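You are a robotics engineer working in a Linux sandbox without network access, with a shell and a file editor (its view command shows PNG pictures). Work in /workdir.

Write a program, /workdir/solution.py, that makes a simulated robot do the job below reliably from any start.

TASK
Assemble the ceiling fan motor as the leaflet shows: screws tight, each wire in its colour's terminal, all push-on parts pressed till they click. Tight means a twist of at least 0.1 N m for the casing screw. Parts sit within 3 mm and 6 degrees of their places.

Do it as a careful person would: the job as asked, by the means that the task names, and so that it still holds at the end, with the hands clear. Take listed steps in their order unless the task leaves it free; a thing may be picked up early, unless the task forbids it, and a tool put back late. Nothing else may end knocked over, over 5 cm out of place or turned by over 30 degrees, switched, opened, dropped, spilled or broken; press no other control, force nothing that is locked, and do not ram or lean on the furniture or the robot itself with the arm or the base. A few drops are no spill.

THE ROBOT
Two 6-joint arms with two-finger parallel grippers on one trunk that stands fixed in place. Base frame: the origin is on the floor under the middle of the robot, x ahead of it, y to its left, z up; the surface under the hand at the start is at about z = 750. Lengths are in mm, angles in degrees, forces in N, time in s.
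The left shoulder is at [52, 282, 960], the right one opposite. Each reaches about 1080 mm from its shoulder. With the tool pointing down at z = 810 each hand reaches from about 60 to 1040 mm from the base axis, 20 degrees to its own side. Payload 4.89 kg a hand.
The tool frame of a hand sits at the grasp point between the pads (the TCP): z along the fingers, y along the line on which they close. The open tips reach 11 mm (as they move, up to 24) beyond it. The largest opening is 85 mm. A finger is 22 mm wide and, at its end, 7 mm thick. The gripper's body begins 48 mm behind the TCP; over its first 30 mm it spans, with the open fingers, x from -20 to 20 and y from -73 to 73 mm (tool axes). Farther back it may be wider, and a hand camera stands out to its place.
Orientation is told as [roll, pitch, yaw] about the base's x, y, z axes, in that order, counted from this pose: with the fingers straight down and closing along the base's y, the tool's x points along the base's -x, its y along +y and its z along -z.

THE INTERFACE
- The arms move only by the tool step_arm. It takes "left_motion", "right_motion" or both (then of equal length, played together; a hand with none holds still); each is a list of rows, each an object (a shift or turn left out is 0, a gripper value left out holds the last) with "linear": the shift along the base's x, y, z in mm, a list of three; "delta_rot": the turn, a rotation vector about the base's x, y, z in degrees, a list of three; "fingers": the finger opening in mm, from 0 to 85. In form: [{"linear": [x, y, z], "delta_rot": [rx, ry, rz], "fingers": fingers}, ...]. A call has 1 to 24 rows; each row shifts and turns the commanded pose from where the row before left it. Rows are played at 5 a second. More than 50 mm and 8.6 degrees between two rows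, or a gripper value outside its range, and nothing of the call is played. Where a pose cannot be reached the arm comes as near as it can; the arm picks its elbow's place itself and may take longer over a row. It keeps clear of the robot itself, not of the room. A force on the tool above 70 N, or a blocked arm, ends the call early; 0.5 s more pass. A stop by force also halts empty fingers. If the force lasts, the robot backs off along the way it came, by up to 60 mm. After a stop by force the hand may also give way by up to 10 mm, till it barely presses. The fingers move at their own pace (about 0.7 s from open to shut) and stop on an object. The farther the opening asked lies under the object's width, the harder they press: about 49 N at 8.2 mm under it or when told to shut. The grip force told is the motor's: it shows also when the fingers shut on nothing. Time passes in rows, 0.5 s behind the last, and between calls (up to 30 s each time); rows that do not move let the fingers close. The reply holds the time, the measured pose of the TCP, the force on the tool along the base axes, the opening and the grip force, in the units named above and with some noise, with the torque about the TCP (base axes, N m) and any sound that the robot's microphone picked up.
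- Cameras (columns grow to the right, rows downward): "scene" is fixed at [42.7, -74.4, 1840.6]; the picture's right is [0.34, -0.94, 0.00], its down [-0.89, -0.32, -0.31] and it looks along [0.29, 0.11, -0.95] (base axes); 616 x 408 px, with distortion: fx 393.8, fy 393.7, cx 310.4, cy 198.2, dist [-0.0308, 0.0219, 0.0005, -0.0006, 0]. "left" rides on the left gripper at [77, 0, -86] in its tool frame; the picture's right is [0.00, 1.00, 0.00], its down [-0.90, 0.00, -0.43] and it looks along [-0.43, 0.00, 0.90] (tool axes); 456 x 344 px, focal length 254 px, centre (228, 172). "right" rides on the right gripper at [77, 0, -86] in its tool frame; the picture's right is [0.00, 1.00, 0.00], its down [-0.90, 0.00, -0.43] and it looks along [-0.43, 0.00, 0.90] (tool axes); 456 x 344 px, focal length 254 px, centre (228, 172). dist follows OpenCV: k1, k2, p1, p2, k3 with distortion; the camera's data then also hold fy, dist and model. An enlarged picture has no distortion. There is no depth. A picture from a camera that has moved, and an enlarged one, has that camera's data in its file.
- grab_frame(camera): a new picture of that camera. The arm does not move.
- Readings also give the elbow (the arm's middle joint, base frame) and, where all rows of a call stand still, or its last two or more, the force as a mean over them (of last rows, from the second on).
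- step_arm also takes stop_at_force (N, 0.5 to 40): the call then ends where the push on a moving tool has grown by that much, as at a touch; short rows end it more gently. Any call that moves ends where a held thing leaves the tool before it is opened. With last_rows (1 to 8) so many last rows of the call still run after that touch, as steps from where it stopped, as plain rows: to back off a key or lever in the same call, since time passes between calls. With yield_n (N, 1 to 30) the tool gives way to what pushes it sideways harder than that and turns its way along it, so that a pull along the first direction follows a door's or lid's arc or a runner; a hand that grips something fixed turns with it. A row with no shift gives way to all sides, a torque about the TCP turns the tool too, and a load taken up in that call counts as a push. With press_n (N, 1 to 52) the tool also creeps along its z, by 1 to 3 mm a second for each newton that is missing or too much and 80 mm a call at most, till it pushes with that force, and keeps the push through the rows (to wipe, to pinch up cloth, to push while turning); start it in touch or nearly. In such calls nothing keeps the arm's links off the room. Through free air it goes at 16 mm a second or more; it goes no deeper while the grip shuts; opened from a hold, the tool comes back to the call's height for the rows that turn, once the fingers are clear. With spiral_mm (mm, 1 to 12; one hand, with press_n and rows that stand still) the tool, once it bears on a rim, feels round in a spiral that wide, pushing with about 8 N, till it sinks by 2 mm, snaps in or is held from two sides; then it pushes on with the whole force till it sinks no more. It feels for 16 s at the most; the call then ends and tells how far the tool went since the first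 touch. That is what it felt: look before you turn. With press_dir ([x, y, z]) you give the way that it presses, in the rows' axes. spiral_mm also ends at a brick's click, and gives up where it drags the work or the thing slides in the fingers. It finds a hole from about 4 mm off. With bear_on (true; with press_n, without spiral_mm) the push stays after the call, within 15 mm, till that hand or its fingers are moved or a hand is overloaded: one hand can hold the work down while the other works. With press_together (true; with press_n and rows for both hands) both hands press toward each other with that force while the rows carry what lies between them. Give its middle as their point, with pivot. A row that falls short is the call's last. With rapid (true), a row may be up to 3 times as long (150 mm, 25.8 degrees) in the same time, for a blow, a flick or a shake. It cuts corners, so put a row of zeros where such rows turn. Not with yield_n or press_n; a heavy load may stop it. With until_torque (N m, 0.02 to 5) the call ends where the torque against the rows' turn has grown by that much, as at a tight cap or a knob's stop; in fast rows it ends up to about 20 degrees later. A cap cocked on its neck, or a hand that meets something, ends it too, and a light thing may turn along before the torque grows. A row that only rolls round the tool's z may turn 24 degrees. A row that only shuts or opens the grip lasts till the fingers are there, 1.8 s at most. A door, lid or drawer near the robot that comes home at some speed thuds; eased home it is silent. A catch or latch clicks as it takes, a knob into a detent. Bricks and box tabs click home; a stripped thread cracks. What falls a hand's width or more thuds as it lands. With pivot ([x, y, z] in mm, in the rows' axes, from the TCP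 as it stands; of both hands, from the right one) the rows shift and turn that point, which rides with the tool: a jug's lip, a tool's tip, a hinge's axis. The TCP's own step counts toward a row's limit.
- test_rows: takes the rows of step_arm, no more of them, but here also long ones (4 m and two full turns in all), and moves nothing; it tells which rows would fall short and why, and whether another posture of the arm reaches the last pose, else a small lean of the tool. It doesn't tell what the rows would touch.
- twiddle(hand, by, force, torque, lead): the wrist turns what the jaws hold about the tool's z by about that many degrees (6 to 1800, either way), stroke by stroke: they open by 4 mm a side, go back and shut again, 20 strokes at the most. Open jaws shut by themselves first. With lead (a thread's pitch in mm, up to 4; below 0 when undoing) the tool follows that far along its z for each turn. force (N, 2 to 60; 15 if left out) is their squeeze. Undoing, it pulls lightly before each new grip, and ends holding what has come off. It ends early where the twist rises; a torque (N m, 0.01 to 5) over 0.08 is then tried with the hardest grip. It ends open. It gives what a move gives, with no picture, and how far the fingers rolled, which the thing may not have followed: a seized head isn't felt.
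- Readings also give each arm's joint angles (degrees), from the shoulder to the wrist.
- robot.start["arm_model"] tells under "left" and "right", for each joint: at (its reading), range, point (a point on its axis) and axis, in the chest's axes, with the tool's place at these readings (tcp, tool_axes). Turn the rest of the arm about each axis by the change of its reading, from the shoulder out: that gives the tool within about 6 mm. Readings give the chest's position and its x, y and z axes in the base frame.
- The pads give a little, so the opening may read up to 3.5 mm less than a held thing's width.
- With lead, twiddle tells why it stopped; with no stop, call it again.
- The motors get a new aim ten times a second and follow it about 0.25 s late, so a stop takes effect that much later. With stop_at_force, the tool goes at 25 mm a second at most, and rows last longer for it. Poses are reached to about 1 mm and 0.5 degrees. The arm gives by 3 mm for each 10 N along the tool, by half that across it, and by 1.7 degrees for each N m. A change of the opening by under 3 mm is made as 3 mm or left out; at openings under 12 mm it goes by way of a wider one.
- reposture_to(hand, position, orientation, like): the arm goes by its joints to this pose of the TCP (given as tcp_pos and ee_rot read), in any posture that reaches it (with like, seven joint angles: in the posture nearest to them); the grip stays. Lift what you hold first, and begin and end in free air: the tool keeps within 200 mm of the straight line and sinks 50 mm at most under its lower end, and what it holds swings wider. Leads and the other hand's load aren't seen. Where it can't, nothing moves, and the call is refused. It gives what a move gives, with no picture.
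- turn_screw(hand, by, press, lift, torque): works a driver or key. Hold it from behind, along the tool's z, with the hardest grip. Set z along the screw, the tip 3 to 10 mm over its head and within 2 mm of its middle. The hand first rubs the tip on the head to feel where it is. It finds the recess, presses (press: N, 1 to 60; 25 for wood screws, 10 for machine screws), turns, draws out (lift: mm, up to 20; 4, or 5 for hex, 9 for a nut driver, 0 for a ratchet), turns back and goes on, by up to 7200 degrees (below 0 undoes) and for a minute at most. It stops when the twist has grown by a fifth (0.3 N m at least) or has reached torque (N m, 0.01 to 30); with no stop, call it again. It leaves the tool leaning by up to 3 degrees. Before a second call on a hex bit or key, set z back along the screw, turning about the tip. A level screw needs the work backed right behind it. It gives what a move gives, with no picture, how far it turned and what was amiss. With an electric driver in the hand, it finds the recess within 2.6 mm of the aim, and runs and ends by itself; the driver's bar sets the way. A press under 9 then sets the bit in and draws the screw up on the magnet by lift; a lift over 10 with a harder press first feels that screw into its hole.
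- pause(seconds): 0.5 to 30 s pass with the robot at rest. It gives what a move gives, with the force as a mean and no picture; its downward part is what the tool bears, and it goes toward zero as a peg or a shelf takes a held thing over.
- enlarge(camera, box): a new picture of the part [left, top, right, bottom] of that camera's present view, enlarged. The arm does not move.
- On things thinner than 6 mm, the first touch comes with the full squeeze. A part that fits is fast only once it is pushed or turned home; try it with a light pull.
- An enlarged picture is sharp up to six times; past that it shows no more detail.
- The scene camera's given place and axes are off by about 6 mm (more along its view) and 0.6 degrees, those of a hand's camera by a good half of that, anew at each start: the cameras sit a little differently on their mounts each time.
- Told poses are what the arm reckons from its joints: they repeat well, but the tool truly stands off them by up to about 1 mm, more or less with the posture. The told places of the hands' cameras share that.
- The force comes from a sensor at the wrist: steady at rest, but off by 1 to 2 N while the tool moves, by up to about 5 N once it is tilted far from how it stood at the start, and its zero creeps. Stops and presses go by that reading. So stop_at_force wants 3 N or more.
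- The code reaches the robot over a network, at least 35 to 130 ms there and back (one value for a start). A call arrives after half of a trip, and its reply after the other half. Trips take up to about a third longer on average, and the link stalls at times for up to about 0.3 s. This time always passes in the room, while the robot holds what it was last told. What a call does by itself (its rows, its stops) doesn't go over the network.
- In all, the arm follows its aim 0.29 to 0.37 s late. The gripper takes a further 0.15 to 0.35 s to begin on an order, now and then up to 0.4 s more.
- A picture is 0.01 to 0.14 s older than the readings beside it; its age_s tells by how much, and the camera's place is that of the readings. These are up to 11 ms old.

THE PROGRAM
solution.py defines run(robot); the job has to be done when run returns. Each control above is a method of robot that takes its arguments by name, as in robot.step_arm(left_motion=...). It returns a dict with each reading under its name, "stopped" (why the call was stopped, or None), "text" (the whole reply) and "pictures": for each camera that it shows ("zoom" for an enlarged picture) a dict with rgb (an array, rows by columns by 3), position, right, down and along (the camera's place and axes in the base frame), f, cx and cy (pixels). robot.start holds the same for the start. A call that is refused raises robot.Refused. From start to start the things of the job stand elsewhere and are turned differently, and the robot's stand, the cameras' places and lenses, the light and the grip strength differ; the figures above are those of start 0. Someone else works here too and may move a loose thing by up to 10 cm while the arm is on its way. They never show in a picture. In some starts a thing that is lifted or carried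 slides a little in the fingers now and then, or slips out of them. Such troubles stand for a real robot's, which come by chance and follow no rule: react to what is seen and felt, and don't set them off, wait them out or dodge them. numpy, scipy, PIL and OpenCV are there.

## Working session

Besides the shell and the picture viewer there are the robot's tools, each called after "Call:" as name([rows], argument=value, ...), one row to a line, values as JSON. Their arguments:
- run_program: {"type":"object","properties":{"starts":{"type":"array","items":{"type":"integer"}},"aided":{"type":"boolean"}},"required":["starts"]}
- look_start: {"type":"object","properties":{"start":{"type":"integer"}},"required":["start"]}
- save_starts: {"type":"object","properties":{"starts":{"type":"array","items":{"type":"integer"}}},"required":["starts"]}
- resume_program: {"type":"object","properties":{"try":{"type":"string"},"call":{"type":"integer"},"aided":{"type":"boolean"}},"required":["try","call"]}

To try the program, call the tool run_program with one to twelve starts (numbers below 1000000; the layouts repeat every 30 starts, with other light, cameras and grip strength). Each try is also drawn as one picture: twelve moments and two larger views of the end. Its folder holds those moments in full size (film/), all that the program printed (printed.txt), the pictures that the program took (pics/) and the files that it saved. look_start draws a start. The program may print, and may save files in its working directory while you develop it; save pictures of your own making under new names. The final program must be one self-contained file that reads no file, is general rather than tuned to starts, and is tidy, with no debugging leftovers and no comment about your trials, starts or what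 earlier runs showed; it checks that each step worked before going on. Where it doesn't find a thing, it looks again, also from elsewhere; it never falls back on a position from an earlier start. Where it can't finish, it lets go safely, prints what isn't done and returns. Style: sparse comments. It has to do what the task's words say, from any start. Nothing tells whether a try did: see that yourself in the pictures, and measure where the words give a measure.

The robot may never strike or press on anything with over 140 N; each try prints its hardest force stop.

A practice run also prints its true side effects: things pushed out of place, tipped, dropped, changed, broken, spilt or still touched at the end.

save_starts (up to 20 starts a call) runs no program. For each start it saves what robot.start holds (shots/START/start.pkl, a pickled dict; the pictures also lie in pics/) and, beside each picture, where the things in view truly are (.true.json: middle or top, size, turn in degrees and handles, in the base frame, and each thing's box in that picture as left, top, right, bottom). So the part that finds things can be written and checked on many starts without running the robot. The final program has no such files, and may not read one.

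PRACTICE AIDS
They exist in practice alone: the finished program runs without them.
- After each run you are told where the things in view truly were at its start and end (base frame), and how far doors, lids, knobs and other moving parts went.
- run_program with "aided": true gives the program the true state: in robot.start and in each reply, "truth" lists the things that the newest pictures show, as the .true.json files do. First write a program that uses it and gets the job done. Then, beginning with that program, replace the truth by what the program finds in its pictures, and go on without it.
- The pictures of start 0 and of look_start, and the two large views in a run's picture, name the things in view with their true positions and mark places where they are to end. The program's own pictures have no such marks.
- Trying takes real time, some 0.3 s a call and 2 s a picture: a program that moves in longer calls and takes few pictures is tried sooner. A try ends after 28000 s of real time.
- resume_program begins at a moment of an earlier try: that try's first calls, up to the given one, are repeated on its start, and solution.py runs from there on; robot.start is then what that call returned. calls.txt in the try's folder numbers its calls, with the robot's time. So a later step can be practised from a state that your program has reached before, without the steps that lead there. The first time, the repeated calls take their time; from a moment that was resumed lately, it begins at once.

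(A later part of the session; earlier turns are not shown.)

```bash
cd /workdir && cat dev/parts.py dev/arm.py
```

```text
@dataclass(eq=False)
class Part:
    """A thing's looks and measures in its own axes: z up as it is fitted, from -foot to top."""

    name: str
    shape: Callable
    radius: float
    top: float = 0.0
    foot: float = 0.0
    colour: str = None
    flesh: np.ndarray = None  # points that show the colour
    texture: Callable = None  # a shape of edges whose direction alone is sure
    period: float = 0.0  # the turn after which it looks the same; 0 if it is round
    rests: tuple = ()  # the ways it may lie: tilt, and height of its origin
    width: float = 0.0  # between the pads
    depth: float = 0.0  # of the finger tips below its top
    aside: float = 0.0  # of its axis from the pads' middle, along the tool's x
    waist: tuple = ()  # where along it the pads go when it lies, and its width there
    squeeze: float = 99.0  # how far under its width the fingers are sent
    sure: float = 0.56  # the likeness from which on it counts as found
    weight: float = 0.0

    @property
    def extent(self):
        return max(self.radius, self.top, self.foot)

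    @property
    def grain(self):
        return 0.3 + self.extent / 110

    def reaches(self, *sizes):
        return np.array(sizes) * (0.6 + self.extent / 70)

    def turns(self, tilt, grain):
        lever = self.radius if self.period else max(self.top, self.foot, self.radius) * np.sin(np.radians(tilt))
        period = self.period if self.period and not tilt else 360
        return np.linspace(0, period, max(1, int(np.radians(period) * lever / (2.6 * grain))), endpoint=False)


TABLE_DROP, TABLE_FRONT = 12.0, -235.0
BOLT_CIRCLE = 87.0
CUP_AT = vec(0, 34, 0)
TERMINAL_AT = {"red": vec(-16, -30, 0), "blue": vec(0, -30, 0), "black": vec(16, -30, 0)}
SLOTS = thrice(rim(3.7, 0, 12, (0, 180), (BOLT_CIRCLE, 2.5)), rim(3.7, 0, 12, (180, 360), (BOLT_CIRCLE, -2.5)))
SHAFT = turned((6.35, 97.8), (7.95, 95.8), (7.95, 3.3), (12.25, 3.3), (12.25, 0), step=2)


def thread(eye):
    return np.vstack([rim(2.85, z, 3, (bearing(eye) - 45, bearing(eye) + 45)) for z in range(-9, 4)])


def cap_mouth(eye):
    below = -17 - eye[2]
    return np.vstack([rim(9.6, -17, 60 * (below > 0)), rim(8.2, -15.6, 60 * (below > flat(eye)))])


def round_shaft(part):
    """The part without the edges that the shaft hides."""
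    def shape(eye):
        edges, toward = part.shape(eye), heading(bearing(eye))
        return edges[(edges[:, :3] @ toward > 0) | (np.abs(edges[:, :3] @ np.cross(UP, toward)) > 9)]

    return replace(part, shape=shape)


SHAFT_TOP = Part("shaft", turned((6.35, 0), (7.95, -2), (7.95, -14), step=0.7), 8, foot=14)
SCREW_HOLE = Part("screw hole", rims((2.65, 0)), 2.7)
SCREW_HEAD = Part("screw head", turned((4.45, 0), (5.5, -1.5), (5.5, -4.2), step=0.4), 5.5, foot=4.2)
BIT = Part("bit", turned((3, 15.5), (3, 4), (0.7, 0), step=0.5), 3, top=15.5, colour="black", flesh=line([0, 0, 3], [0, 0, 13]))
SEAT = Part("bearing seat", rims((19.0, 0), (17.1, 0)), 19)
CASING_RIM = Part(
    "casing rim", joined(rims((95.65, 19)), thrice(rim(7, 19, 20, at=(BOLT_CIRCLE, 0)), rim(2.65, 19, 12, at=(BOLT_CIRCLE, 0)))),
    96, top=19, foot=11, period=120)
LOWER_CASING = replace(CASING_RIM, name="lower casing", shape=joined(CASING_RIM.shape, SEAT.shape, rims((75.2, 3), (64.6, -1))))
RED_BEARING = Part("red bearing", rims((15.55, 0), (13.47, 0), (8.68, 0), (6.6, 0), (5.9, -0.75)), 16, foot=10,
                   colour="red", flesh=rim(11, 0, 12), width=32, depth=5)
BLUE_BEARING = Part("blue bearing", rims((17.05, 0), (15, 0), (11.07, 0), (9, 0), (8.3, -0.8)), 17.5, foot=11,
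                    colour="blue", flesh=rim(13, 0, 12), width=35, depth=5)
ROTOR = Part("rotor", rims((72.15, 0), (64.6, 0), (74.35, -4), (62.4, -3.5)), 74.4, foot=20.5,
             colour="grey", flesh=rim(68.5, 0, 24), width=12.4, depth=16, sure=0.68, weight=5.4)
STATOR = Part("stator", joined(rims((61.1, 0), (55.9, 1), (44.2, 1), (6.35, 97.8)), SHAFT), 61, top=97.8, foot=23.2,
              colour="copper", flesh=rim(50, 1, 40), rests=((10.5, 21),), width=16, depth=45, sure=0.44, weight=11.7)
SPACER = Part("spacer", joined(turned((11.4, 8.5), (11.4, -8.5)), lambda eye: rim(9.03, np.sign(eye[2]) * 8.5)), 11.4,
              top=8.5, foot=8.5, colour="brass", flesh=rim(10.2, 7, 12), rests=((90, 11.4),), width=22.8, depth=5,
              waist=(-10.5, 22.8))
UPPER_CASING = Part(
    "upper casing", joined(rims((101.25, 0), (56.9, 25.9), (21.82, 38.5), (18.13, 39.15), (9.04, 32.3)), SLOTS),
    101.3, top=39.2, foot=4.3, colour="black", flesh=rim(45, 28, 24), period=120, width=43.5, depth=8, weight=4.3)
SCREW = Part("screw", turned((4.45, 9.6), (5.5, 8.2), (5.5, 5.4), (2.9, 5.4), (2.9, -9.2), (2.2, -10.4), step=0.6),
             5.5, top=9.6, foot=10.4, colour="grey", flesh=line([0, 0, -8], [0, 0, 9], 8), texture=thread,
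             rests=((80, 0), (55, 4), (30, 4), (180, 6)), width=11, depth=4.8, aside=-4, waist=(-10.5, 5.7), sure=0.58)
COLLAR = Part("stop collar", rims((13, -0.6), (8.95, 0), (8.27, -1.2)), 13, foot=10,
              colour="grey", flesh=rim(11, 0, 12), width=25.5, depth=8)
HOLDER = Part(
    "terminal holder", fixed(rim(11.8, 0, 40), rim(8.07, 0, 30), *[rim(r, -0.2, 50, at=CUP_AT) for r in (16.6, 15.1)],
                             *[rim(r, -0.45, int(4 * r), at=at) for at in TERMINAL_AT.values() for r in (6.7, 3.23)],
                             frame((-24, -37), (24, -23), -1.15)),
    51, foot=18, colour="blue", flesh=rim(4.5, 0, 8, at=TERMINAL_AT["blue"]), period=360, width=23.5, depth=13)
CAPACITOR = Part("capacitor", turned((13.55, 23), (13.55, -21.1), (11.45, -23), step=1.5), 13.6, top=23, foot=23,
                 colour="grey", flesh=line([0, 0, -20], [0, 0, 20], 8), rests=((90, 13.5),), width=27, depth=17,
                 waist=(-9, 27), sure=0.5)
WIRES = {
    colour: Part(f"{colour} wire", turned((1.4, 38.7), (1.4, 0), (2.83, 0), (3.6, -0.6), (3.6, -18), step=0.8), 3.6,
                 top=38.7, foot=28, colour=colour, flesh=np.vstack([rim(2.3, z, 4) for z in (-11, -6, -1)]), rests=((90, 3.6),),
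                 width=7.3, depth=49, waist=(-24, 7.3))
    for colour in TERMINAL_AT}
CAP = Part("rubber cap", joined(turned((10, 0), (11.95, -2.2), (12, -17)), cap_mouth), 12, foot=17, colour="black",
           flesh=rim(10, -3, 12), rests=((90, 12), (180, 0)), width=24, depth=7, waist=(-21, 24), squeeze=3.5)
DRIVER = Part(
    "screwdriver", turned((6, 102), (12.2, 98.5), (15.6, 92), (15.8, 89), (15.8, 44), (14, 34), (12.2, 24.5), (12.6, 10),
                          (12.1, 3), (7, 0), (3, 0), (3, -86.5), (3, -98), (0.7, -102), step=2, bands=(89, 24.5, -86.5)),
    16, top=102, foot=102, colour="red", flesh=line([0, 0, 4], [0, 0, 20], 6), rests=((85.5, 11),), width=31.5,
    depth=48, waist=(16, 24.8), sure=0.44)

# The most distinctive first: each one found rules out its place for the rest.
PARTS = [BLUE_BEARING, RED_BEARING, HOLDER, UPPER_CASING, STATOR, DRIVER, ROTOR, COLLAR, CAPACITOR, CAP, SPACER,
         *WIRES.values(), SCREW]


def postures(part):
    return ((0, part.foot), *part.rests)


def outline(part, pose):
    """Upright cylinders that hold the part: top middle and radius."""
    if part is STATOR:
        return [(pose.point(0, 0, 8), 63), (pose.point(0, 0, 50), 10), (pose.point(0, 0, part.top), 10)]
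    if part is UPPER_CASING:
        return [(pose.at, 102), (pose.point(0, 0, 27), 79), (pose.point(0, 0, part.top), 22)]
    if part is HOLDER:
        return [(pose.at, 13), (pose.point(*CUP_AT), 17), *[(pose.point(*at), 10) for at in TERMINAL_AT.values()]]
    if pose.tilt < 20:
        return [(pose.point(0, 0, part.top), part.radius)]
    heights = np.linspace(-part.foot, part.top, int((part.top + part.foot) / max(part.radius, 6)) + 2)
    sizes = np.where((heights < -5) & (part is DRIVER), 5, part.radius)
    inward = np.clip(heights, 0.5 * sizes - part.foot, part.top - 0.5 * sizes)
    return [(pose.point(0, 0, z) + size * UP, size) for z, size in zip(inward, sizes)]


def open_ground(view, board, cylinders):
    """Where the view shows the table or the board rather than one of the cylinders."""
    def paint(points, value):
        cv2.fillConvexPoly(mask, cv2.convexHull(np.clip(view.project(points), -5e3, 5e3).astype(np.int32)), value)

    mask = np.zeros(view.rgb.shape[:2], np.float32)
    below = board.local(view.eye)
    paint([board.point(np.clip(below[0] + x, TABLE_FRONT + 4, 260), np.clip(below[1] + y, -580, 580), -TABLE_DROP)
           for x in (-300, 300) for y in (-400, 400)], 1.0)
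    for top, radius in cylinders:
        if flat(top - view.eye) < 500:
            paint(np.vstack([rim(radius + 2, z, 16, at=top)[:, :3] for z in (board.at[2], top[2])]), 0.0)
    return mask


def spot(part, views, board, cylinders):
    """Places in far views that look like the part, the likeliest first."""
    grain = max(0.9, part.extent / 30)
    knots = []
    for view in views:
        scale = view.f / (view.eye[2] - board.at[2])
        window = (int(2 * min(part.extent, 3 * part.radius) * scale) + 1,) * 2
        ground = open_ground(view, board, cylinders)
        a, b = [wave * ground for wave in edge_field(view.blurred(0.5 * grain * scale))]
        roundness = cv2.blur(np.hypot(a, b), window) - np.hypot(cv2.blur(a, window), cv2.blur(b, window))
        interest = roundness * np.minimum(cv2.blur(view.mask(part.colour) * ground, window), 0.15) * ground
        for _ in range(12):
            _, value, _, pixel = cv2.minMaxLoc(interest)
            cv2.circle(interest, pixel, int(0.7 * window[0]), 0.0, -1)
            knots.append((value, view, pixel))
    found = []
    for value, view, pixel in sorted(knots, key=lambda knot: -knot[0])[:36 if part.colour == "grey" else 12]:
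        for tilt, height in postures(part) if value > 0 else ():
            guess = Pose(view.on_level(pixel, board.at[2] + height), turn_y(tilt))
            found.append(search(part, guess, view, 0.8 * part.extent + 3, grain, turns=part.turns(tilt, grain)))
    places = []
    for pose, score in sorted(found, key=lambda entry: -entry[1]):
        fresh = all(flat(pose.at - other.at) > 0.7 * part.extent + 8 for other, _ in places)
        if fresh and score > 0.2 and board.local(pose.at)[0] > TABLE_FRONT + 2:
            places.append((pose, score))
    return places


def crossing(part, guess, views, radius):
    """Where the lines of sight to the part meet, and how well it matched in the worst view."""
    normal, moment, scores = np.zeros((3, 3)), np.zeros(3), []
    for view in views:
        seen, score = search(part, guess, view, radius, part.grain, normal=unit(view.eye - guess.at) if part is BIT else UP)
        sight = unit(seen.at - view.eye)
        across = np.eye(3) - np.outer(sight, sight)
        normal, moment, scores = normal + across, moment + across @ view.eye, scores + [score]
    return np.linalg.solve(normal + 1e-3 * np.eye(3), moment + 1e-3 * guess.at), min(scores)


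def pin_down(part, guess, views, radius=5.0, play=2.0):
    """The part's pose from two views and a guess that is good to radius (mm) and play (degrees); and the fit's quality."""
    spin = play if part.period or guess.tilt > 5 else 0.01
    start = Pose(crossing(part, guess, views, radius)[0], guess.axes)
    return fit_pose(part.shape, start, views, (2, 2, 3, play, play, spin), part.reaches(2.0, 1.2, 0.7, 0.5))


def weakest_side(part, pose, view):
    """How well the picture's edges run with the part's, in the direction where they do so least."""
    pixels, normals = trace(view, pose.edges(part.shape(pose.local(view.eye))))
    angle = 2 * np.arctan2(normals[:, 1], normals[:, 0])
    cosine, sine = [view.sample(wave, pixels) for wave in edge_field(view.blurred(0.5 * part.grain * view.scale(pose.at)))]
    weights = np.maximum(np.cos(angle - np.radians(np.arange(0, 360, 45))[:, None]), 0)
    weights = weights[weights.mean(1) > 0.1]
    return (weights @ (cosine * np.cos(angle) + sine * np.sin(angle)) / weights.sum(1)).min()


def likeness(part, pose, views, share):
    """A fit's merit: its edges' direction and place, and the colour in the view with the least glare."""
    if part.extent < 1.8 * part.radius:
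        direction = np.mean([weakest_side(part, pose, view) for view in views])
    else:
        direction = np.mean([search(replace(part, colour=None), pose, view, 0, part.grain)[1] for view in views])
    cover = max(view.sample(view.mask(part.colour), view.project(pose.edges(part.flesh)[:, :3])).mean()
                for view in views) if part.colour else 1
    return float((direction + share) / 2 * min(1, 0.2 + 1.6 * cover))


def identify(part, views, near, level, radius, slopes=()):
    """The part's pose in two close views, and how well it matches. It may lie any way on about that level,
    or be tipped by one of the slopes (rotations)."""
    grain = 0.35 + part.extent / 70
    sight = unit(near - views[0].eye)
    level_guesses, tipped_guesses = [], []
    for tilt, height in postures(part):
        plane = Pose(near + sight * (level + height - near[2]) / sight[2])
        sheets = [Sheet(view, part, plane, radius + 6, grain) for view in views]
        for slope in (None, *slopes) if not tilt else (None,):
            for angle in np.arange(0, 120, 1.5) if part.period == 120 else part.turns(tilt, grain):
                axes = turn_z(angle) @ turn_y(tilt)
                pose = Pose(plane.at, axes if slope is None else slope @ axes)
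                hits = [sheet.best(pose, radius + 6 * i) for i, sheet in enumerate(sheets)]
                (level_guesses if slope is None else tipped_guesses).append((hits[0][1] + hits[1][1], hits[0][0]))
    fits = []
    for guesses in (level_guesses, tipped_guesses):
        for _, pose in sorted(guesses, key=lambda guess: -guess[0])[:6]:
            for reach in (12, 2):
                pose, share = pin_down(part, pose, views, reach, 8 if pose.tilt > 5 else 2)
            fits.append((pose, likeness(part, pose, views, share) - 0.03 * (guesses is tipped_guesses)))
    return max(fits, key=lambda fit: fit[1])


def leanings(part):
    """The rotations by which a fallen round part may lean on something."""
    steepest = 125 if part.rests else np.degrees(np.arctan2(45, part.radius))
    ways = 24 + min(part.extent, 40) * 1.6
    return [turn(tilt * heading(way)) for tilt in np.arange(12, steepest, 12)
            for way in np.linspace(0, 360, int(ways * np.sin(np.radians(tilt))) + 3, endpoint=False)]


def identify_fallen(part, views, near, level, radius):
    """Like identify, for a part that may lean on other things or lie on top of them."""
    grain = 0.35 + part.extent / 70
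    sight = unit(near - views[0].eye)
    slack = np.ones((2 * int(3.5 / grain) + 1,) * 2, np.uint8)
    attitudes = [turn_z(angle) for angle in part.turns(0, grain)] + ([] if part.period else leanings(part))
    guesses, fits = [], []
    for height in min(part.foot, part.radius) + np.arange(0, 66, 13):
        plane = Pose(near + sight * (level + height - near[2]) / sight[2])
        first, second = [Sheet(view, part, plane, radius + 6, grain) for view in views]
        for pose in [Pose(plane.at, axes) for axes in attitudes]:
            guesses.append(first.best(pose, radius, cv2.dilate(second.match(pose), slack)))
    for pose, _ in sorted(guesses, key=lambda guess: -guess[1])[:12]:
        pose, share = pin_down(part, home_in(part.shape, pose, views, grain), views, 1, 8)
        fits.append((pose, likeness(part, pose, views, share) - 0.04))
    return max(fits, key=lambda fit: fit[1])


ARM_BASE = vec(60, 420, 0)
CAMERA_AT = vec(77, 0, -86)
CAMERA_LEAN = 25.55
CAMERA_AXES = np.array([[0, 1, 0], turn_y(-CAMERA_LEAN) @ [-1, 0, 0], turn_y(-CAMERA_LEAN) @ [0, 0, 1]]).T


class Trouble(Exception):
    """A step did not work out and may be tried again."""


class Miss(Trouble):
    """A trouble that leaves the held thing well in the hand."""


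class Stuck(Exception):
    """The job cannot go on."""


def tool(yaw=0.0, lean=0.0):
    """Tool axes; with lean > 0 the fingers point forward (along yaw) and the camera's side is low."""
    return turn_z(yaw) @ turn_y(-lean) @ DOWNWARD


def swing_and_yaw(axes):
    swing = turn_onto(-UP, axes[:, 2])
    return rotvec(swing), bearing(-(swing.T @ axes)[:, 0])


def between(a, b, t):
    """A tool pose on the way from a to b; the wrist unwinds rather than taking the short way round."""
    (swing0, yaw0), (swing1, yaw1) = swing_and_yaw(a.axes), swing_and_yaw(b.axes)
    return Pose(a.at + t * (b.at - a.at), turn(swing0 + t * (swing1 - swing0)) @ tool(yaw0 + t * (yaw1 - yaw0)))


def stages(a, b, pace):
    """Tool poses after a up to b, at most pace (mm) and one row's turn apart."""
    marks = [between(a, b, t).axes for t in np.linspace(0, 1, 5)]
    angle = 4 * max(np.linalg.norm(rotvec(q @ p.T)) for p, q in zip(marks, marks[1:]))
    count = int(np.ceil(max(np.linalg.norm(b.at - a.at) / pace, angle / 8.0) - 1e-3))
    return [between(a, b, (i + 1) / count) for i in range(count)]


def rows_through(poses, fingers=None):
    rows = [{} if a is b else {"linear": (b.at - a.at).tolist(), "delta_rot": rotvec(b.axes @ a.axes.T).tolist()}
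            for a, b in zip(poses, poses[1:])]
    if fingers is not None:
        rows[0]["fingers"] = float(fingers)
    return rows


def tip_reach(opening):
    """How far the finger tips reach beyond the TCP."""
    return float(np.interp(opening, [0, 10, 22, 32, 42, 60, 72, 85], [24.1, 24.4, 24.1, 23.4, 22.4, 19.1, 15.8, 11]))


class Link:
    """The robot and its latest reply."""

    def __init__(self, robot):
        self.robot, self.reply = robot, robot.start
        self.clicks = 0

    def call(self, name, **arguments):
        self.reply = getattr(self.robot, name)(**arguments)
        self.clicks += bool(re.search("heard:.*(snap|click)", self.reply["text"]))
        return self.reply


class Arm:
    def __init__(self, link, side):
        self.link, self.side = link, side
        self.sign = 1 if side == "left" else -1
        self.base = ARM_BASE * [1, self.sign, 1]
        self.mount, self.offset = np.zeros(6), np.zeros(3)
        self.load, self.held_width = None, 0.0

    def reading(self, name):
        return self.link.reply[f"{self.side}_{name}"]

    @property
    def pose(self):
        turned = Rotation.from_euler("xyz", self.reading("ee_rot"), degrees=True).as_matrix()
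        return Pose(self.reading("tcp_pos") + self.offset, turned @ DOWNWARD)

    @property
    def yaw(self):
        return swing_and_yaw(self.pose.axes)[1]

    @property
    def opening(self):
        return float(self.reading("opening"))

    @property
    def wrist(self):
        return float(self.reading("joint angles")[-1])

    @property
    def twist(self):
        return float(self.reading("ft_torque")[2])

    @property
    def bearing_down(self):
        return float(self.reading("force")[2])

    @property
    def gripping(self):
        return self.reading("gripper_force") > 2 and self.opening > max(1.0, 0.4 * self.held_width)

    @property
    def carried(self):
        return self.pose @ self.load.pose

    @property
    def holds_by_top(self):
        return self.load.pose.axis[2] < -0.7

    def cramped_at(self, point):
        """Whether the point lies close before the other arm's shoulder."""
        return point[0] < 330 and point[1] * self.sign < -100

    def play(self, rows, **options):
        return self.link.call("step_arm", **{f"{self.side}_motion": rows}, **options)

    def move(self, *goals, pace=45.0, fingers=None, rest=0, **options):
        """Moves through the goals; tells whether no call was stopped."""
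        poses = [self.pose]
        for goal in goals:
            poses += stages(poses[-1], goal, pace)
        rows = rows_through(poses + poses[-1:] * max(rest, len(poses) == 1), fingers)
        return not any(self.play(rows[i:i + 24], **options)["stopped"] for i in range(0, len(rows), 24))

    def shift(self, by, **options):
        return self.move(self.pose.shifted(by), **options)

    def settle(self, goal):
        for _ in range(2):
            if np.linalg.norm(self.pose.at - goal.at) > 0.45 or np.linalg.norm(rotvec(goal.axes @ self.pose.axes.T)) > 0.3:
                self.move(goal, pace=15, rest=1)

    def reaches(self, goals, fingers=None):
        poses = [self.pose]
        for goal in goals:
            poses += [between(poses[-1], goal, 0.5), goal]
        return "short" not in self.link.robot.test_rows(**{f"{self.side}_motion": rows_through(poses, fingers)})["text"]

    def roll(self, degrees, about=(0, 0, 0), pace=23.0, **options):
        """Turns the tool round its own z, through the point about (tool axes), counter-clockwise seen from above."""
        count = max(1, int(np.ceil(abs(degrees) / pace)))
        rows = [{"delta_rot": (-degrees / count * self.pose.axis).tolist()} for _ in range(count)]
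        if np.any(about):
            options["pivot"] = (self.pose.axes @ vec(*about[:2], 0)).tolist()
        return self.play(rows + [{}] * 2, **options)

    def grip(self, opening):
        self.play([{"fingers": float(opening)}])

    def touch(self, goal, force=5.0, pace=2.0):
        """Moves toward the goal until something is felt; tells whether it was."""
        return not self.move(goal, pace=pace, stop_at_force=force)

    def ease_off(self, gap):
        """Draws the tool back from a touch by about that much; so short a move may need a second go."""
        start = self.pose
        for extra in (0, 0.3, 0.6):
            left = gap + (self.pose.at - start.at) @ start.axis
            if left > 0.55:
                self.shift(-(left + extra) * start.axis)

    def press(self, force, rows=4, **options):
        return self.play([{}] * rows, press_n=force, **options)

    def picture(self):
        return View(self.link.robot.grab_frame(camera=self.side)["pictures"][self.side], self.mount, self.offset)

    def enlarged(self, middle, half_height):
        half = vec(456 / 344, 1) * np.clip(half_height, 24, 171)
        middle = np.clip(middle, half, vec(456, 344) - half)
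        box = [float(v) for v in (*(middle - half), *(middle + half))]
        return View(self.link.robot.enlarge(camera=self.side, box=box)["pictures"]["zoom"], self.mount, self.offset)

    def close_up(self, point, height):
        """An enlarged picture that covers height (mm) around the point."""
        local = turn(self.mount[3:]).T @ (CAMERA_AXES.T @ (self.pose.local(point) - CAMERA_AT) - self.mount[:3])
        distance = np.linalg.norm(local)
        return self.enlarged(vec(228, 172) + 253.5 * local[:2] / local[2], 127 * height * distance ** 0.5 / local[2] ** 1.5)


def viewpoint(point, distance, yaw=0.0, lean=0.0, slant=CAMERA_LEAN):
    """The tool pose that shows the point from that distance, slant degrees off the tool's axis."""
    axes = tool(yaw, lean)
    return Pose(point - axes @ (CAMERA_AT + distance * turn_y(-slant) @ UP), axes)
```

```bash
cd /workdir && cat dev/setup.py dev/bench.py | head -c 29500
```

```text
def find_casing(arm):
    """Roughly where the bearing seat of the lower casing is."""
    for x, y in ((470, 50), (470, 250), (470, -150), (620, 50), (340, 50)):
        arm.move(viewpoint(vec(x, y, 773), 430, lean=-15, slant=15), fingers=85, rest=1)
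        seat, score = search(LOWER_CASING, Pose([x, y, 773]), arm.picture(), 260, 2.0, depths=(-30, -15, 0, 15, 30))
        if score > 0.35:
            return seat.at
    raise Stuck("the lower casing is not to be seen")


def calibrate(arm, seat):
    """Finds the camera's true mount from views of the bearing seat; returns the seat as this arm reckons it."""
    sightings = []

    def sight():
        view = arm.close_up(seat, 70)
        found, _ = search(SEAT, Pose(seat), view, 16, 0.35, depths=np.arange(-12, 13, 3.0))
        found, share = fit_pose(SEAT.shape, found, [view], (3, 3, 6, 0.3, 0.3, 0.3), (0.7, 0.5, 0.4))
        if share > 0.6:
            sightings.append((view.told, (found.at - view.eye) @ view.axes))

    def residuals(x):
        out = [x[3:6] / 3.5, x[6:] / 0.35]
        for (eye, axes), seen in sightings:
            miss = turn(x[6:]).T @ (axes.T @ (x[:3] - eye) - x[3:6]) - seen
            along = miss @ unit(seen)
            out += [(miss - along * unit(seen)) / 0.15, [along / 1.5]]
        return np.concatenate(out)

    for height in (65, 80, 50):
        arm.move(Pose(seat + 200 * UP, tool()), Pose(seat + height * UP, tool()), fingers=85, rest=2)
        sight()
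        for degrees in (110, -220):
            arm.roll(degrees)
            sight()
        arm.roll(110)
        for goal in (viewpoint(seat, 190, lean=28), viewpoint(seat, 300, slant=2), viewpoint(seat, 190, lean=-28, slant=5),
                     Pose(seat + [20, 80 * arm.sign, 80], tool())):
            arm.move(goal, rest=2)
            sight()
        if len(sightings) >= 6:
            solved = least_squares(residuals, np.append(seat, np.zeros(6)), loss="soft_l1", f_scale=1.5, x_scale=1.0)
            if np.percentile(np.abs(solved.fun[6:]), 83) < 3:
                arm.mount = solved.x[3:]
                return solved.x[:3]
    raise Stuck(f"the {arm.side} camera's views of the bearing seat disagree")


# The job board in its own axes (origin under the casing's middle): its edges and what stands up from it.
BOARD_LOW, BOARD_HIGH = vec(-205, -440), vec(165, 440)
SEAT_HEIGHT = 11.0
WALL_Y = 612.0
NEST = [
    (vec(0, 0, 31), 96),
    *[(106 * heading(angle) + step * heading(angle + 90) + 14 * UP, 9) for angle in (60, 180, 300) for step in (-11, 0, 11)],
]
FIXTURES = NEST + [
    (vec(-110, -205, 14), 25),
    *[(vec(-160, y, 9), 8) for y in (5, 45, 85)],
    *[(vec(-150, y, 14), 8) for y in (150, 275, 345)],
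    *[(vec(x, -330, 14), 8) for x in (10, -35, -80)],
]
# The leaflet leans back behind the board; these bound the places that it may take.
LEAFLET_FOOT, LEAFLET_SLOPE, LEAFLET_SIDE, LEAFLET_TOP = 185.0, 0.36, 265.0, 255.0


@dataclass(eq=False)
class Thing:
    part: Part
    pose: Pose
    likely: float = 1.0  # how much its place looked like it from afar

    @property
    def middle(self):
        return self.pose.point(0, 0, (self.part.top - self.part.foot) / 2)

    def skin(self):
        part = self.part
        rings = [rim(radius, z, int(radius / 3) + 4) for radius in np.arange(part.radius, 0, -25)
                 for z in np.linspace(-part.foot, part.top, int((part.top + part.foot) / 25) + 2)]
        return self.pose.edges(np.vstack(rings))[:, :3]


def dotted(*corners):
    """Points at most 5 mm apart along the line through the corners."""
    corners = np.array(corners, float)
    return np.vstack([np.linspace(a, b, int(np.linalg.norm(b - a) / 5) + 2) for a, b in zip(corners, corners[1:])])


def gripper_skin(opening):
    """Points on the outside of a gripper, its camera and its wrist, in tool axes."""
    tip, gap = tip_reach(opening), opening / 2
    finger = dotted((11, gap, tip), (11, gap + 7, tip), (11, gap + 9, tip - 18), (11, gap + 15, tip - 37),
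                    (20, gap + 28, tip - 52), (20, 73, -48), (20, 0, -48))
    camera = dotted((-40, 25, -70), (100, 25, -68), (100, 25, -110))
    half = np.vstack([*[finger * [x, 1, 1] for x in np.linspace(-1, 1, 7)], *[camera * [1, y, 1] for y in (0, 0.3, 0.7, 1)],
                      dotted((-42, 25, -110), (-48, 35, -290))])
    return np.vstack([half, half * [1, -1, 1]])


def behind_fingers(points, opening):
    """Which points (tool axes) the fingers hide from the hand's camera."""
    hidden = np.zeros(len(points), bool)
    for face in (-11, 11):
        share = (CAMERA_AT[0] - face) / np.maximum(CAMERA_AT[0] - points[:, :1], CAMERA_AT[0] - face)
        _, y, z = (CAMERA_AT + share * (points - CAMERA_AT)).T
        back, out = tip_reach(opening) - z, np.abs(y) - opening / 2
        hidden |= (points[:, 0] < 11) & (back > -1) & (out > -0.7) & (out < 9 + back)
    return hidden


def gripped_pose(thing, view, opening, doubt=1.0):
    """A held thing's pose in the tool, where it may have slid or swung between the pads; and the fit's quality."""
    part = thing.part
    pads = Pose((tip_reach(opening) - min(part.depth, 24) / 2) * UP)
    inner = pads.inverse() @ thing.pose

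    def shape(eye):
        edges = inner.edges(part.shape(inner.local(eye)))
        points = edges[:, :3] + pads.at
        return edges[~behind_fingers(points, opening) & view.inside(view.project(points))]

    spread = vec(1.0, 0.8, 1.5, 1.5 if part.depth < 10 or part is ROTOR else 0.5, 2.0, 1.5 if part.period else 0.2)
    fits = [fit_pose(shape, pads, [view], 0.5 * doubt * spread, part.reaches(1.2, 0.8, 0.5), start)
            for start in likely_changes(shape, pads, view, doubt * spread, 0.3 + part.extent / 150)]
    pose, share = max(fits, key=lambda fit: fit[1])
    return pose @ inner, share


def placed(points, pose):
    return points @ pose.axes.T + pose.at


class Bench:
    """What is known to stand on the table."""

    def __init__(self, casing):
        self.board = Pose(casing.at - SEAT_HEIGHT * UP, turn_z(wrap(casing.yaw, 120)))
        self.things = []
        self.littered = []  # where something was laid down and may still lie

    def standing(self, fixtures):
        return [(self.board.point(*top), radius) for top, radius in fixtures]

    def cylinders(self, but=None, fixtures=FIXTURES):
        loose = [piece for thing in self.things if thing is not but for piece in outline(thing.part, thing.pose)]
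        return self.standing(fixtures) + loose

    def gaps(self, points, but):
        tops, radii = map(np.array, zip(*self.cylinders(but)))
        return np.linalg.norm(points[:, None, :2] - tops[:, :2], axis=2) - radii, tops[:, 2]

    def off_board(self, points):
        local = placed(np.atleast_2d(points), self.board.inverse())[:, :2]
        return np.maximum(BOARD_LOW - local, local - BOARD_HIGH).max(1)

    def ground(self, points):
        return self.board.at[2] - TABLE_DROP * (self.off_board(points).min() > 0)

    def supports(self, thing):
        """Whether the thing is about as high as one that lies on the table or the board."""
        return -TABLE_DROP - 5 < thing.middle[2] - self.board.at[2] < thing.part.extent + 12

    def slopes(self, thing):
        """The rotations by which the thing may be tipped over the board's edges near it."""
        local, reach = self.board.local(thing.middle), thing.part.radius + 10
        steepest = np.degrees(np.arctan2(1.5 * TABLE_DROP, thing.part.radius))
        outward = [side * self.board.axes[:, i] for side, edge in ((-1, BOARD_LOW), (1, BOARD_HIGH)) for i in (0, 1)
                   if abs(local[i] - edge[i]) < reach]
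        return [turn(angle * np.cross(UP, way)) for way in outward for angle in steepest * np.linspace(0.25, 1.25, 5)]

    def room(self, points, but=None):
        """How far the points are from all else that stands about."""
        gaps, tops = self.gaps(points, but)
        x, y, z = placed(points, self.board.inverse()).T
        edge = self.off_board(points)[z < 0].min(initial=99) * (z.min() > -TABLE_DROP)
        leaflet = np.maximum(LEAFLET_FOOT + LEAFLET_SLOPE * z - x, np.abs(y) - LEAFLET_SIDE)[z > 60].min(initial=99)
        return min(np.maximum(gaps, points[:, 2:] - tops).min(), edge, leaflet)

    def rise(self, points, margin, unseen):
        """How far the points must rise to pass over everything, and over unseen things that tall."""
        gaps, tops = self.gaps(points, None)
        x, y, _ = placed(points, self.board.inverse()).T
        leaflet = np.clip((x + 10 - LEAFLET_FOOT) / LEAFLET_SLOPE, 0, LEAFLET_TOP) * (np.abs(y) < LEAFLET_SIDE + 18)
        floor = np.maximum(np.where(gaps < 18, tops, 0).max(1) + margin, self.board.at[2] + np.maximum(leaflet + margin, unseen))
        return max(0.0, (floor - points[:, 2]).max())

    def free_spot(self, side, need=60.0):
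        """A bare place on the board, in easy reach of the arm on that side."""
        spots = [self.board.point(x, y, 0) for x in range(-100, 101, 20) for y in range(-300, 221, 20)]
        spots = [spot for spot in spots if flat(spot - ARM_BASE * [1, side, 1]) < 780]
        room = self.gaps(np.array(spots), None)[0].min(1)
        for place in self.littered:
            room = np.minimum(room, np.linalg.norm(spots - place, axis=1) - 15)
        wish = self.board.point(50, 210 * side, 0)
        return max(zip(spots, room), key=lambda entry: min(entry[1], need) - 0.03 * flat(entry[0] - wish))[0]

    def clears_wall(self, arm, hand):
        """The left forearm stands out beside its wrist, toward the wall."""
        wrist = hand.point(0, 0, -242)
        slew = np.radians(bearing(wrist - arm.base)) + np.arcsin(min(1.0, 127 / flat(wrist - arm.base)))
        forearm = -100 * np.sin(slew) + 195 * np.cos(slew) + 45 * abs(np.sin(slew))
        return self.board.local(wrist)[1] + max(forearm * (arm.sign > 0), 105) < WALL_Y - 10


AWKWARD = 100.0  # from this cost on, a grasp is taken only if neither arm has a better one
NUDGE = 30.0
LEANS = (-30, -45)  # close before its own shoulder, an arm reaches the table only with the tool leaning
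FORWARD, BACKWARD = 28, -55  # a thing taken with the one lean and laid down with the other is tipped onto its side


@dataclass
class Grasp:
    hand: Pose
    width: float
    opening: float
    cost: float = 0.0
    final: bool = True  # whether the thing can be fitted or handed on from this grasp
    grounded: bool = False  # whether the finger tips go down to what the thing lies on
    lean: float = 0.0


def top_grip(thing, axes):
    part = thing.part
    return Pose(thing.pose.point(0, 0, part.top - part.depth + tip_reach(part.width)) - part.aside * axes[:, 0], axes)


def upright_grasps(thing):
    part, pose = thing.part, thing.pose
    if part is HOLDER:
        yaws = wrap(pose.yaw + vec(-90, 90))
    else:
        yaws = np.arange(-165, 166, 15)
    lean = turn_onto(UP, pose.axis) if pose.tilt > 3 else np.eye(3)
    for yaw in yaws:
        for side in (-1, 1) if part is ROTOR else (0,):
            hand = top_grip(thing, lean @ tool(yaw)).shifted(side * 68.6 * lean @ heading(yaw + 90))
            swing = 200 * abs(lean[:, 2] @ heading(yaw))  # a leaning thing swings unless the pads close along its lean
            for play in (14, 8):
                yield Grasp(hand, part.width, part.width + play, 14 - play + swing)


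def low_grasps(thing, bench, point, forward, width, cost, lean=0):
    """Grasps with the fingers' lowest edge beside the point, just under it or on the ground."""
    perch = thing.skin()[:, 2].min()
    for back, play in ((0, 12), (0, 6), (180, 12), (180, 6))[:2 if lean else 4]:
        axes, opening = tool(forward + back, lean), max(width + play, 12.5)
        edge = axes @ vec(11 * np.sign(lean), 0, tip_reach(width))
        skin = placed(gripper_skin(opening), Pose(point - edge, axes))
        ground = perch if perch > bench.board.at[2] + 12 else bench.ground(skin[skin[:, 2] < skin[:, 2].min() + 1])
        lowest = max(ground + 0.8, point[2] - 7)
        shallow = max(0, lowest + 1.5 - max(point[2], thing.middle[2]))
        if shallow < 3.5:
            yield Grasp(Pose(vec(*point[:2], lowest) - edge, axes), width, opening,
                        cost + 12 - play + 15 * max(shallow, shallow ** 2) + back * (thing.part is DRIVER),
                        final=not cost, grounded=lowest < ground + 1, lean=lean)


def waist_grasps(thing, bench):
    """Across a lying thing and clear of its top end."""
    along, width = thing.part.waist
    return low_grasps(thing, bench, thing.pose.point(0, 0, along), bearing(thing.pose.axis), width, 0)


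def tipping_grasps(thing):
    """For a thing that stands on its top end."""
    width = thing.part.waist[1]
    for yaw in range(-90, 91, 15):
        axes = tool(yaw, FORWARD)
        yield Grasp(Pose(thing.middle - axes @ vec(-3, 0, tip_reach(width)), axes), width, width + 12, final=False, lean=FORWARD)


def rough_grasps(thing, bench):
    """Any grasp that gets the thing into the open, with its thickest place between the pads."""
    along = bearing(thing.pose.axis)
    thickest = thing.pose.point(0, 0, 7.5) if thing.part is SCREW else thing.middle
    for lean in (FORWARD, *LEANS) if thing.pose.tilt < 20 else (0, FORWARD, *LEANS):
        for yaw in [*wrap(along + np.arange(0, 180, 15), 180), bench.board.yaw, bench.board.yaw + 90]:
            ahead, across = heading(yaw), heading(yaw + 90)
            width, skew = np.ptp(thing.skin() @ across), abs(thing.pose.axis @ across)
            cost = AWKWARD + 10 * skew + 28 * skew ** 2 * abs(thing.pose.axis @ ahead)
            fits = width < min(72, 2 * thing.part.radius + 25) and not (lean and abs(yaw) > 45)
            for shift in np.linspace(-1, 1, 13) * max(12, 0.6 * thing.part.extent) if fits else ():
                point = thickest + shift * ahead + (thing.middle - thickest) @ across * across
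                lopsided = shift ** 2 + (skew * (point - thing.middle) @ ahead) ** 2
                yield from low_grasps(thing, bench, point, yaw, width, cost + lopsided / 4, lean)


def nudges(thing, bench):
    """The shut fingers set beside the thing to push it into the open: the last resort where it offers no grip."""
    pieces = outline(thing.part, thing.pose)
    for angle in range(0, 360, 15):
        way = heading(angle)
        top, radius = min(pieces, key=lambda piece: piece[0] @ way - piece[1])
        tip = top - min(1.3 * radius, 9) * UP - (radius + 12) * way
        ends = np.array([at + NUDGE * way - min(size, 9) * UP for at, size in pieces])
        cost = 5 * AWKWARD - 2 * min(bench.room(ends, thing) - 30, 0) + 10 * max(0, bench.off_board(ends).min() - 10)
        yield Grasp(Pose(tip + tip_reach(0) * UP, tool(wrap(angle + 90, 180))), 0, 0, cost, final=False)


def kinship(a, b):
    """1 if two grasps put the fingers in about the same places, less if they are only of one kind and close by."""
    apart = np.linalg.norm(a.hand.at - b.hand.at)
    aligned = np.abs((a.hand.axes * b.hand.axes).sum(0)).min() > np.cos(np.radians(10))
    return 1.0 if apart < 6 and aligned else 0.4 * (apart < 25 and a.final and b.final)


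def grasps(thing, bench, failed):
    """The grasps that may leave room for the gripper, the best first."""
    part, tilt = thing.part, thing.pose.tilt
    options = [*(upright_grasps(thing) if tilt < (20 if part is SCREW else 45) else ()),
               *(waist_grasps(thing, bench) if 65 < tilt < 120 and part.waist else ()),
               *(tipping_grasps(thing) if tilt > 150 and part.waist else ()),
               *(rough_grasps(thing, bench) if part is not DRIVER else ()),
               *(nudges(thing, bench) if not part.weight else ())]
    roomy = []
    for grasp in options:
        room, yaw = bench.room(placed(gripper_skin(grasp.opening), grasp.hand), thing), swing_and_yaw(grasp.hand.axes)[1]
        if room > -6 and abs(yaw) <= 171:
            risks = (room < 3) + 2 * (room < 0.8) + sum(kinship(grasp, other) for other in failed)
            grasp.cost += 3 * max(0, 9 - room) + abs(yaw) / 30 + 1.3 * AWKWARD * risks
            roomy.append(grasp)
    return sorted(roomy, key=lambda grasp: grasp.cost)
```

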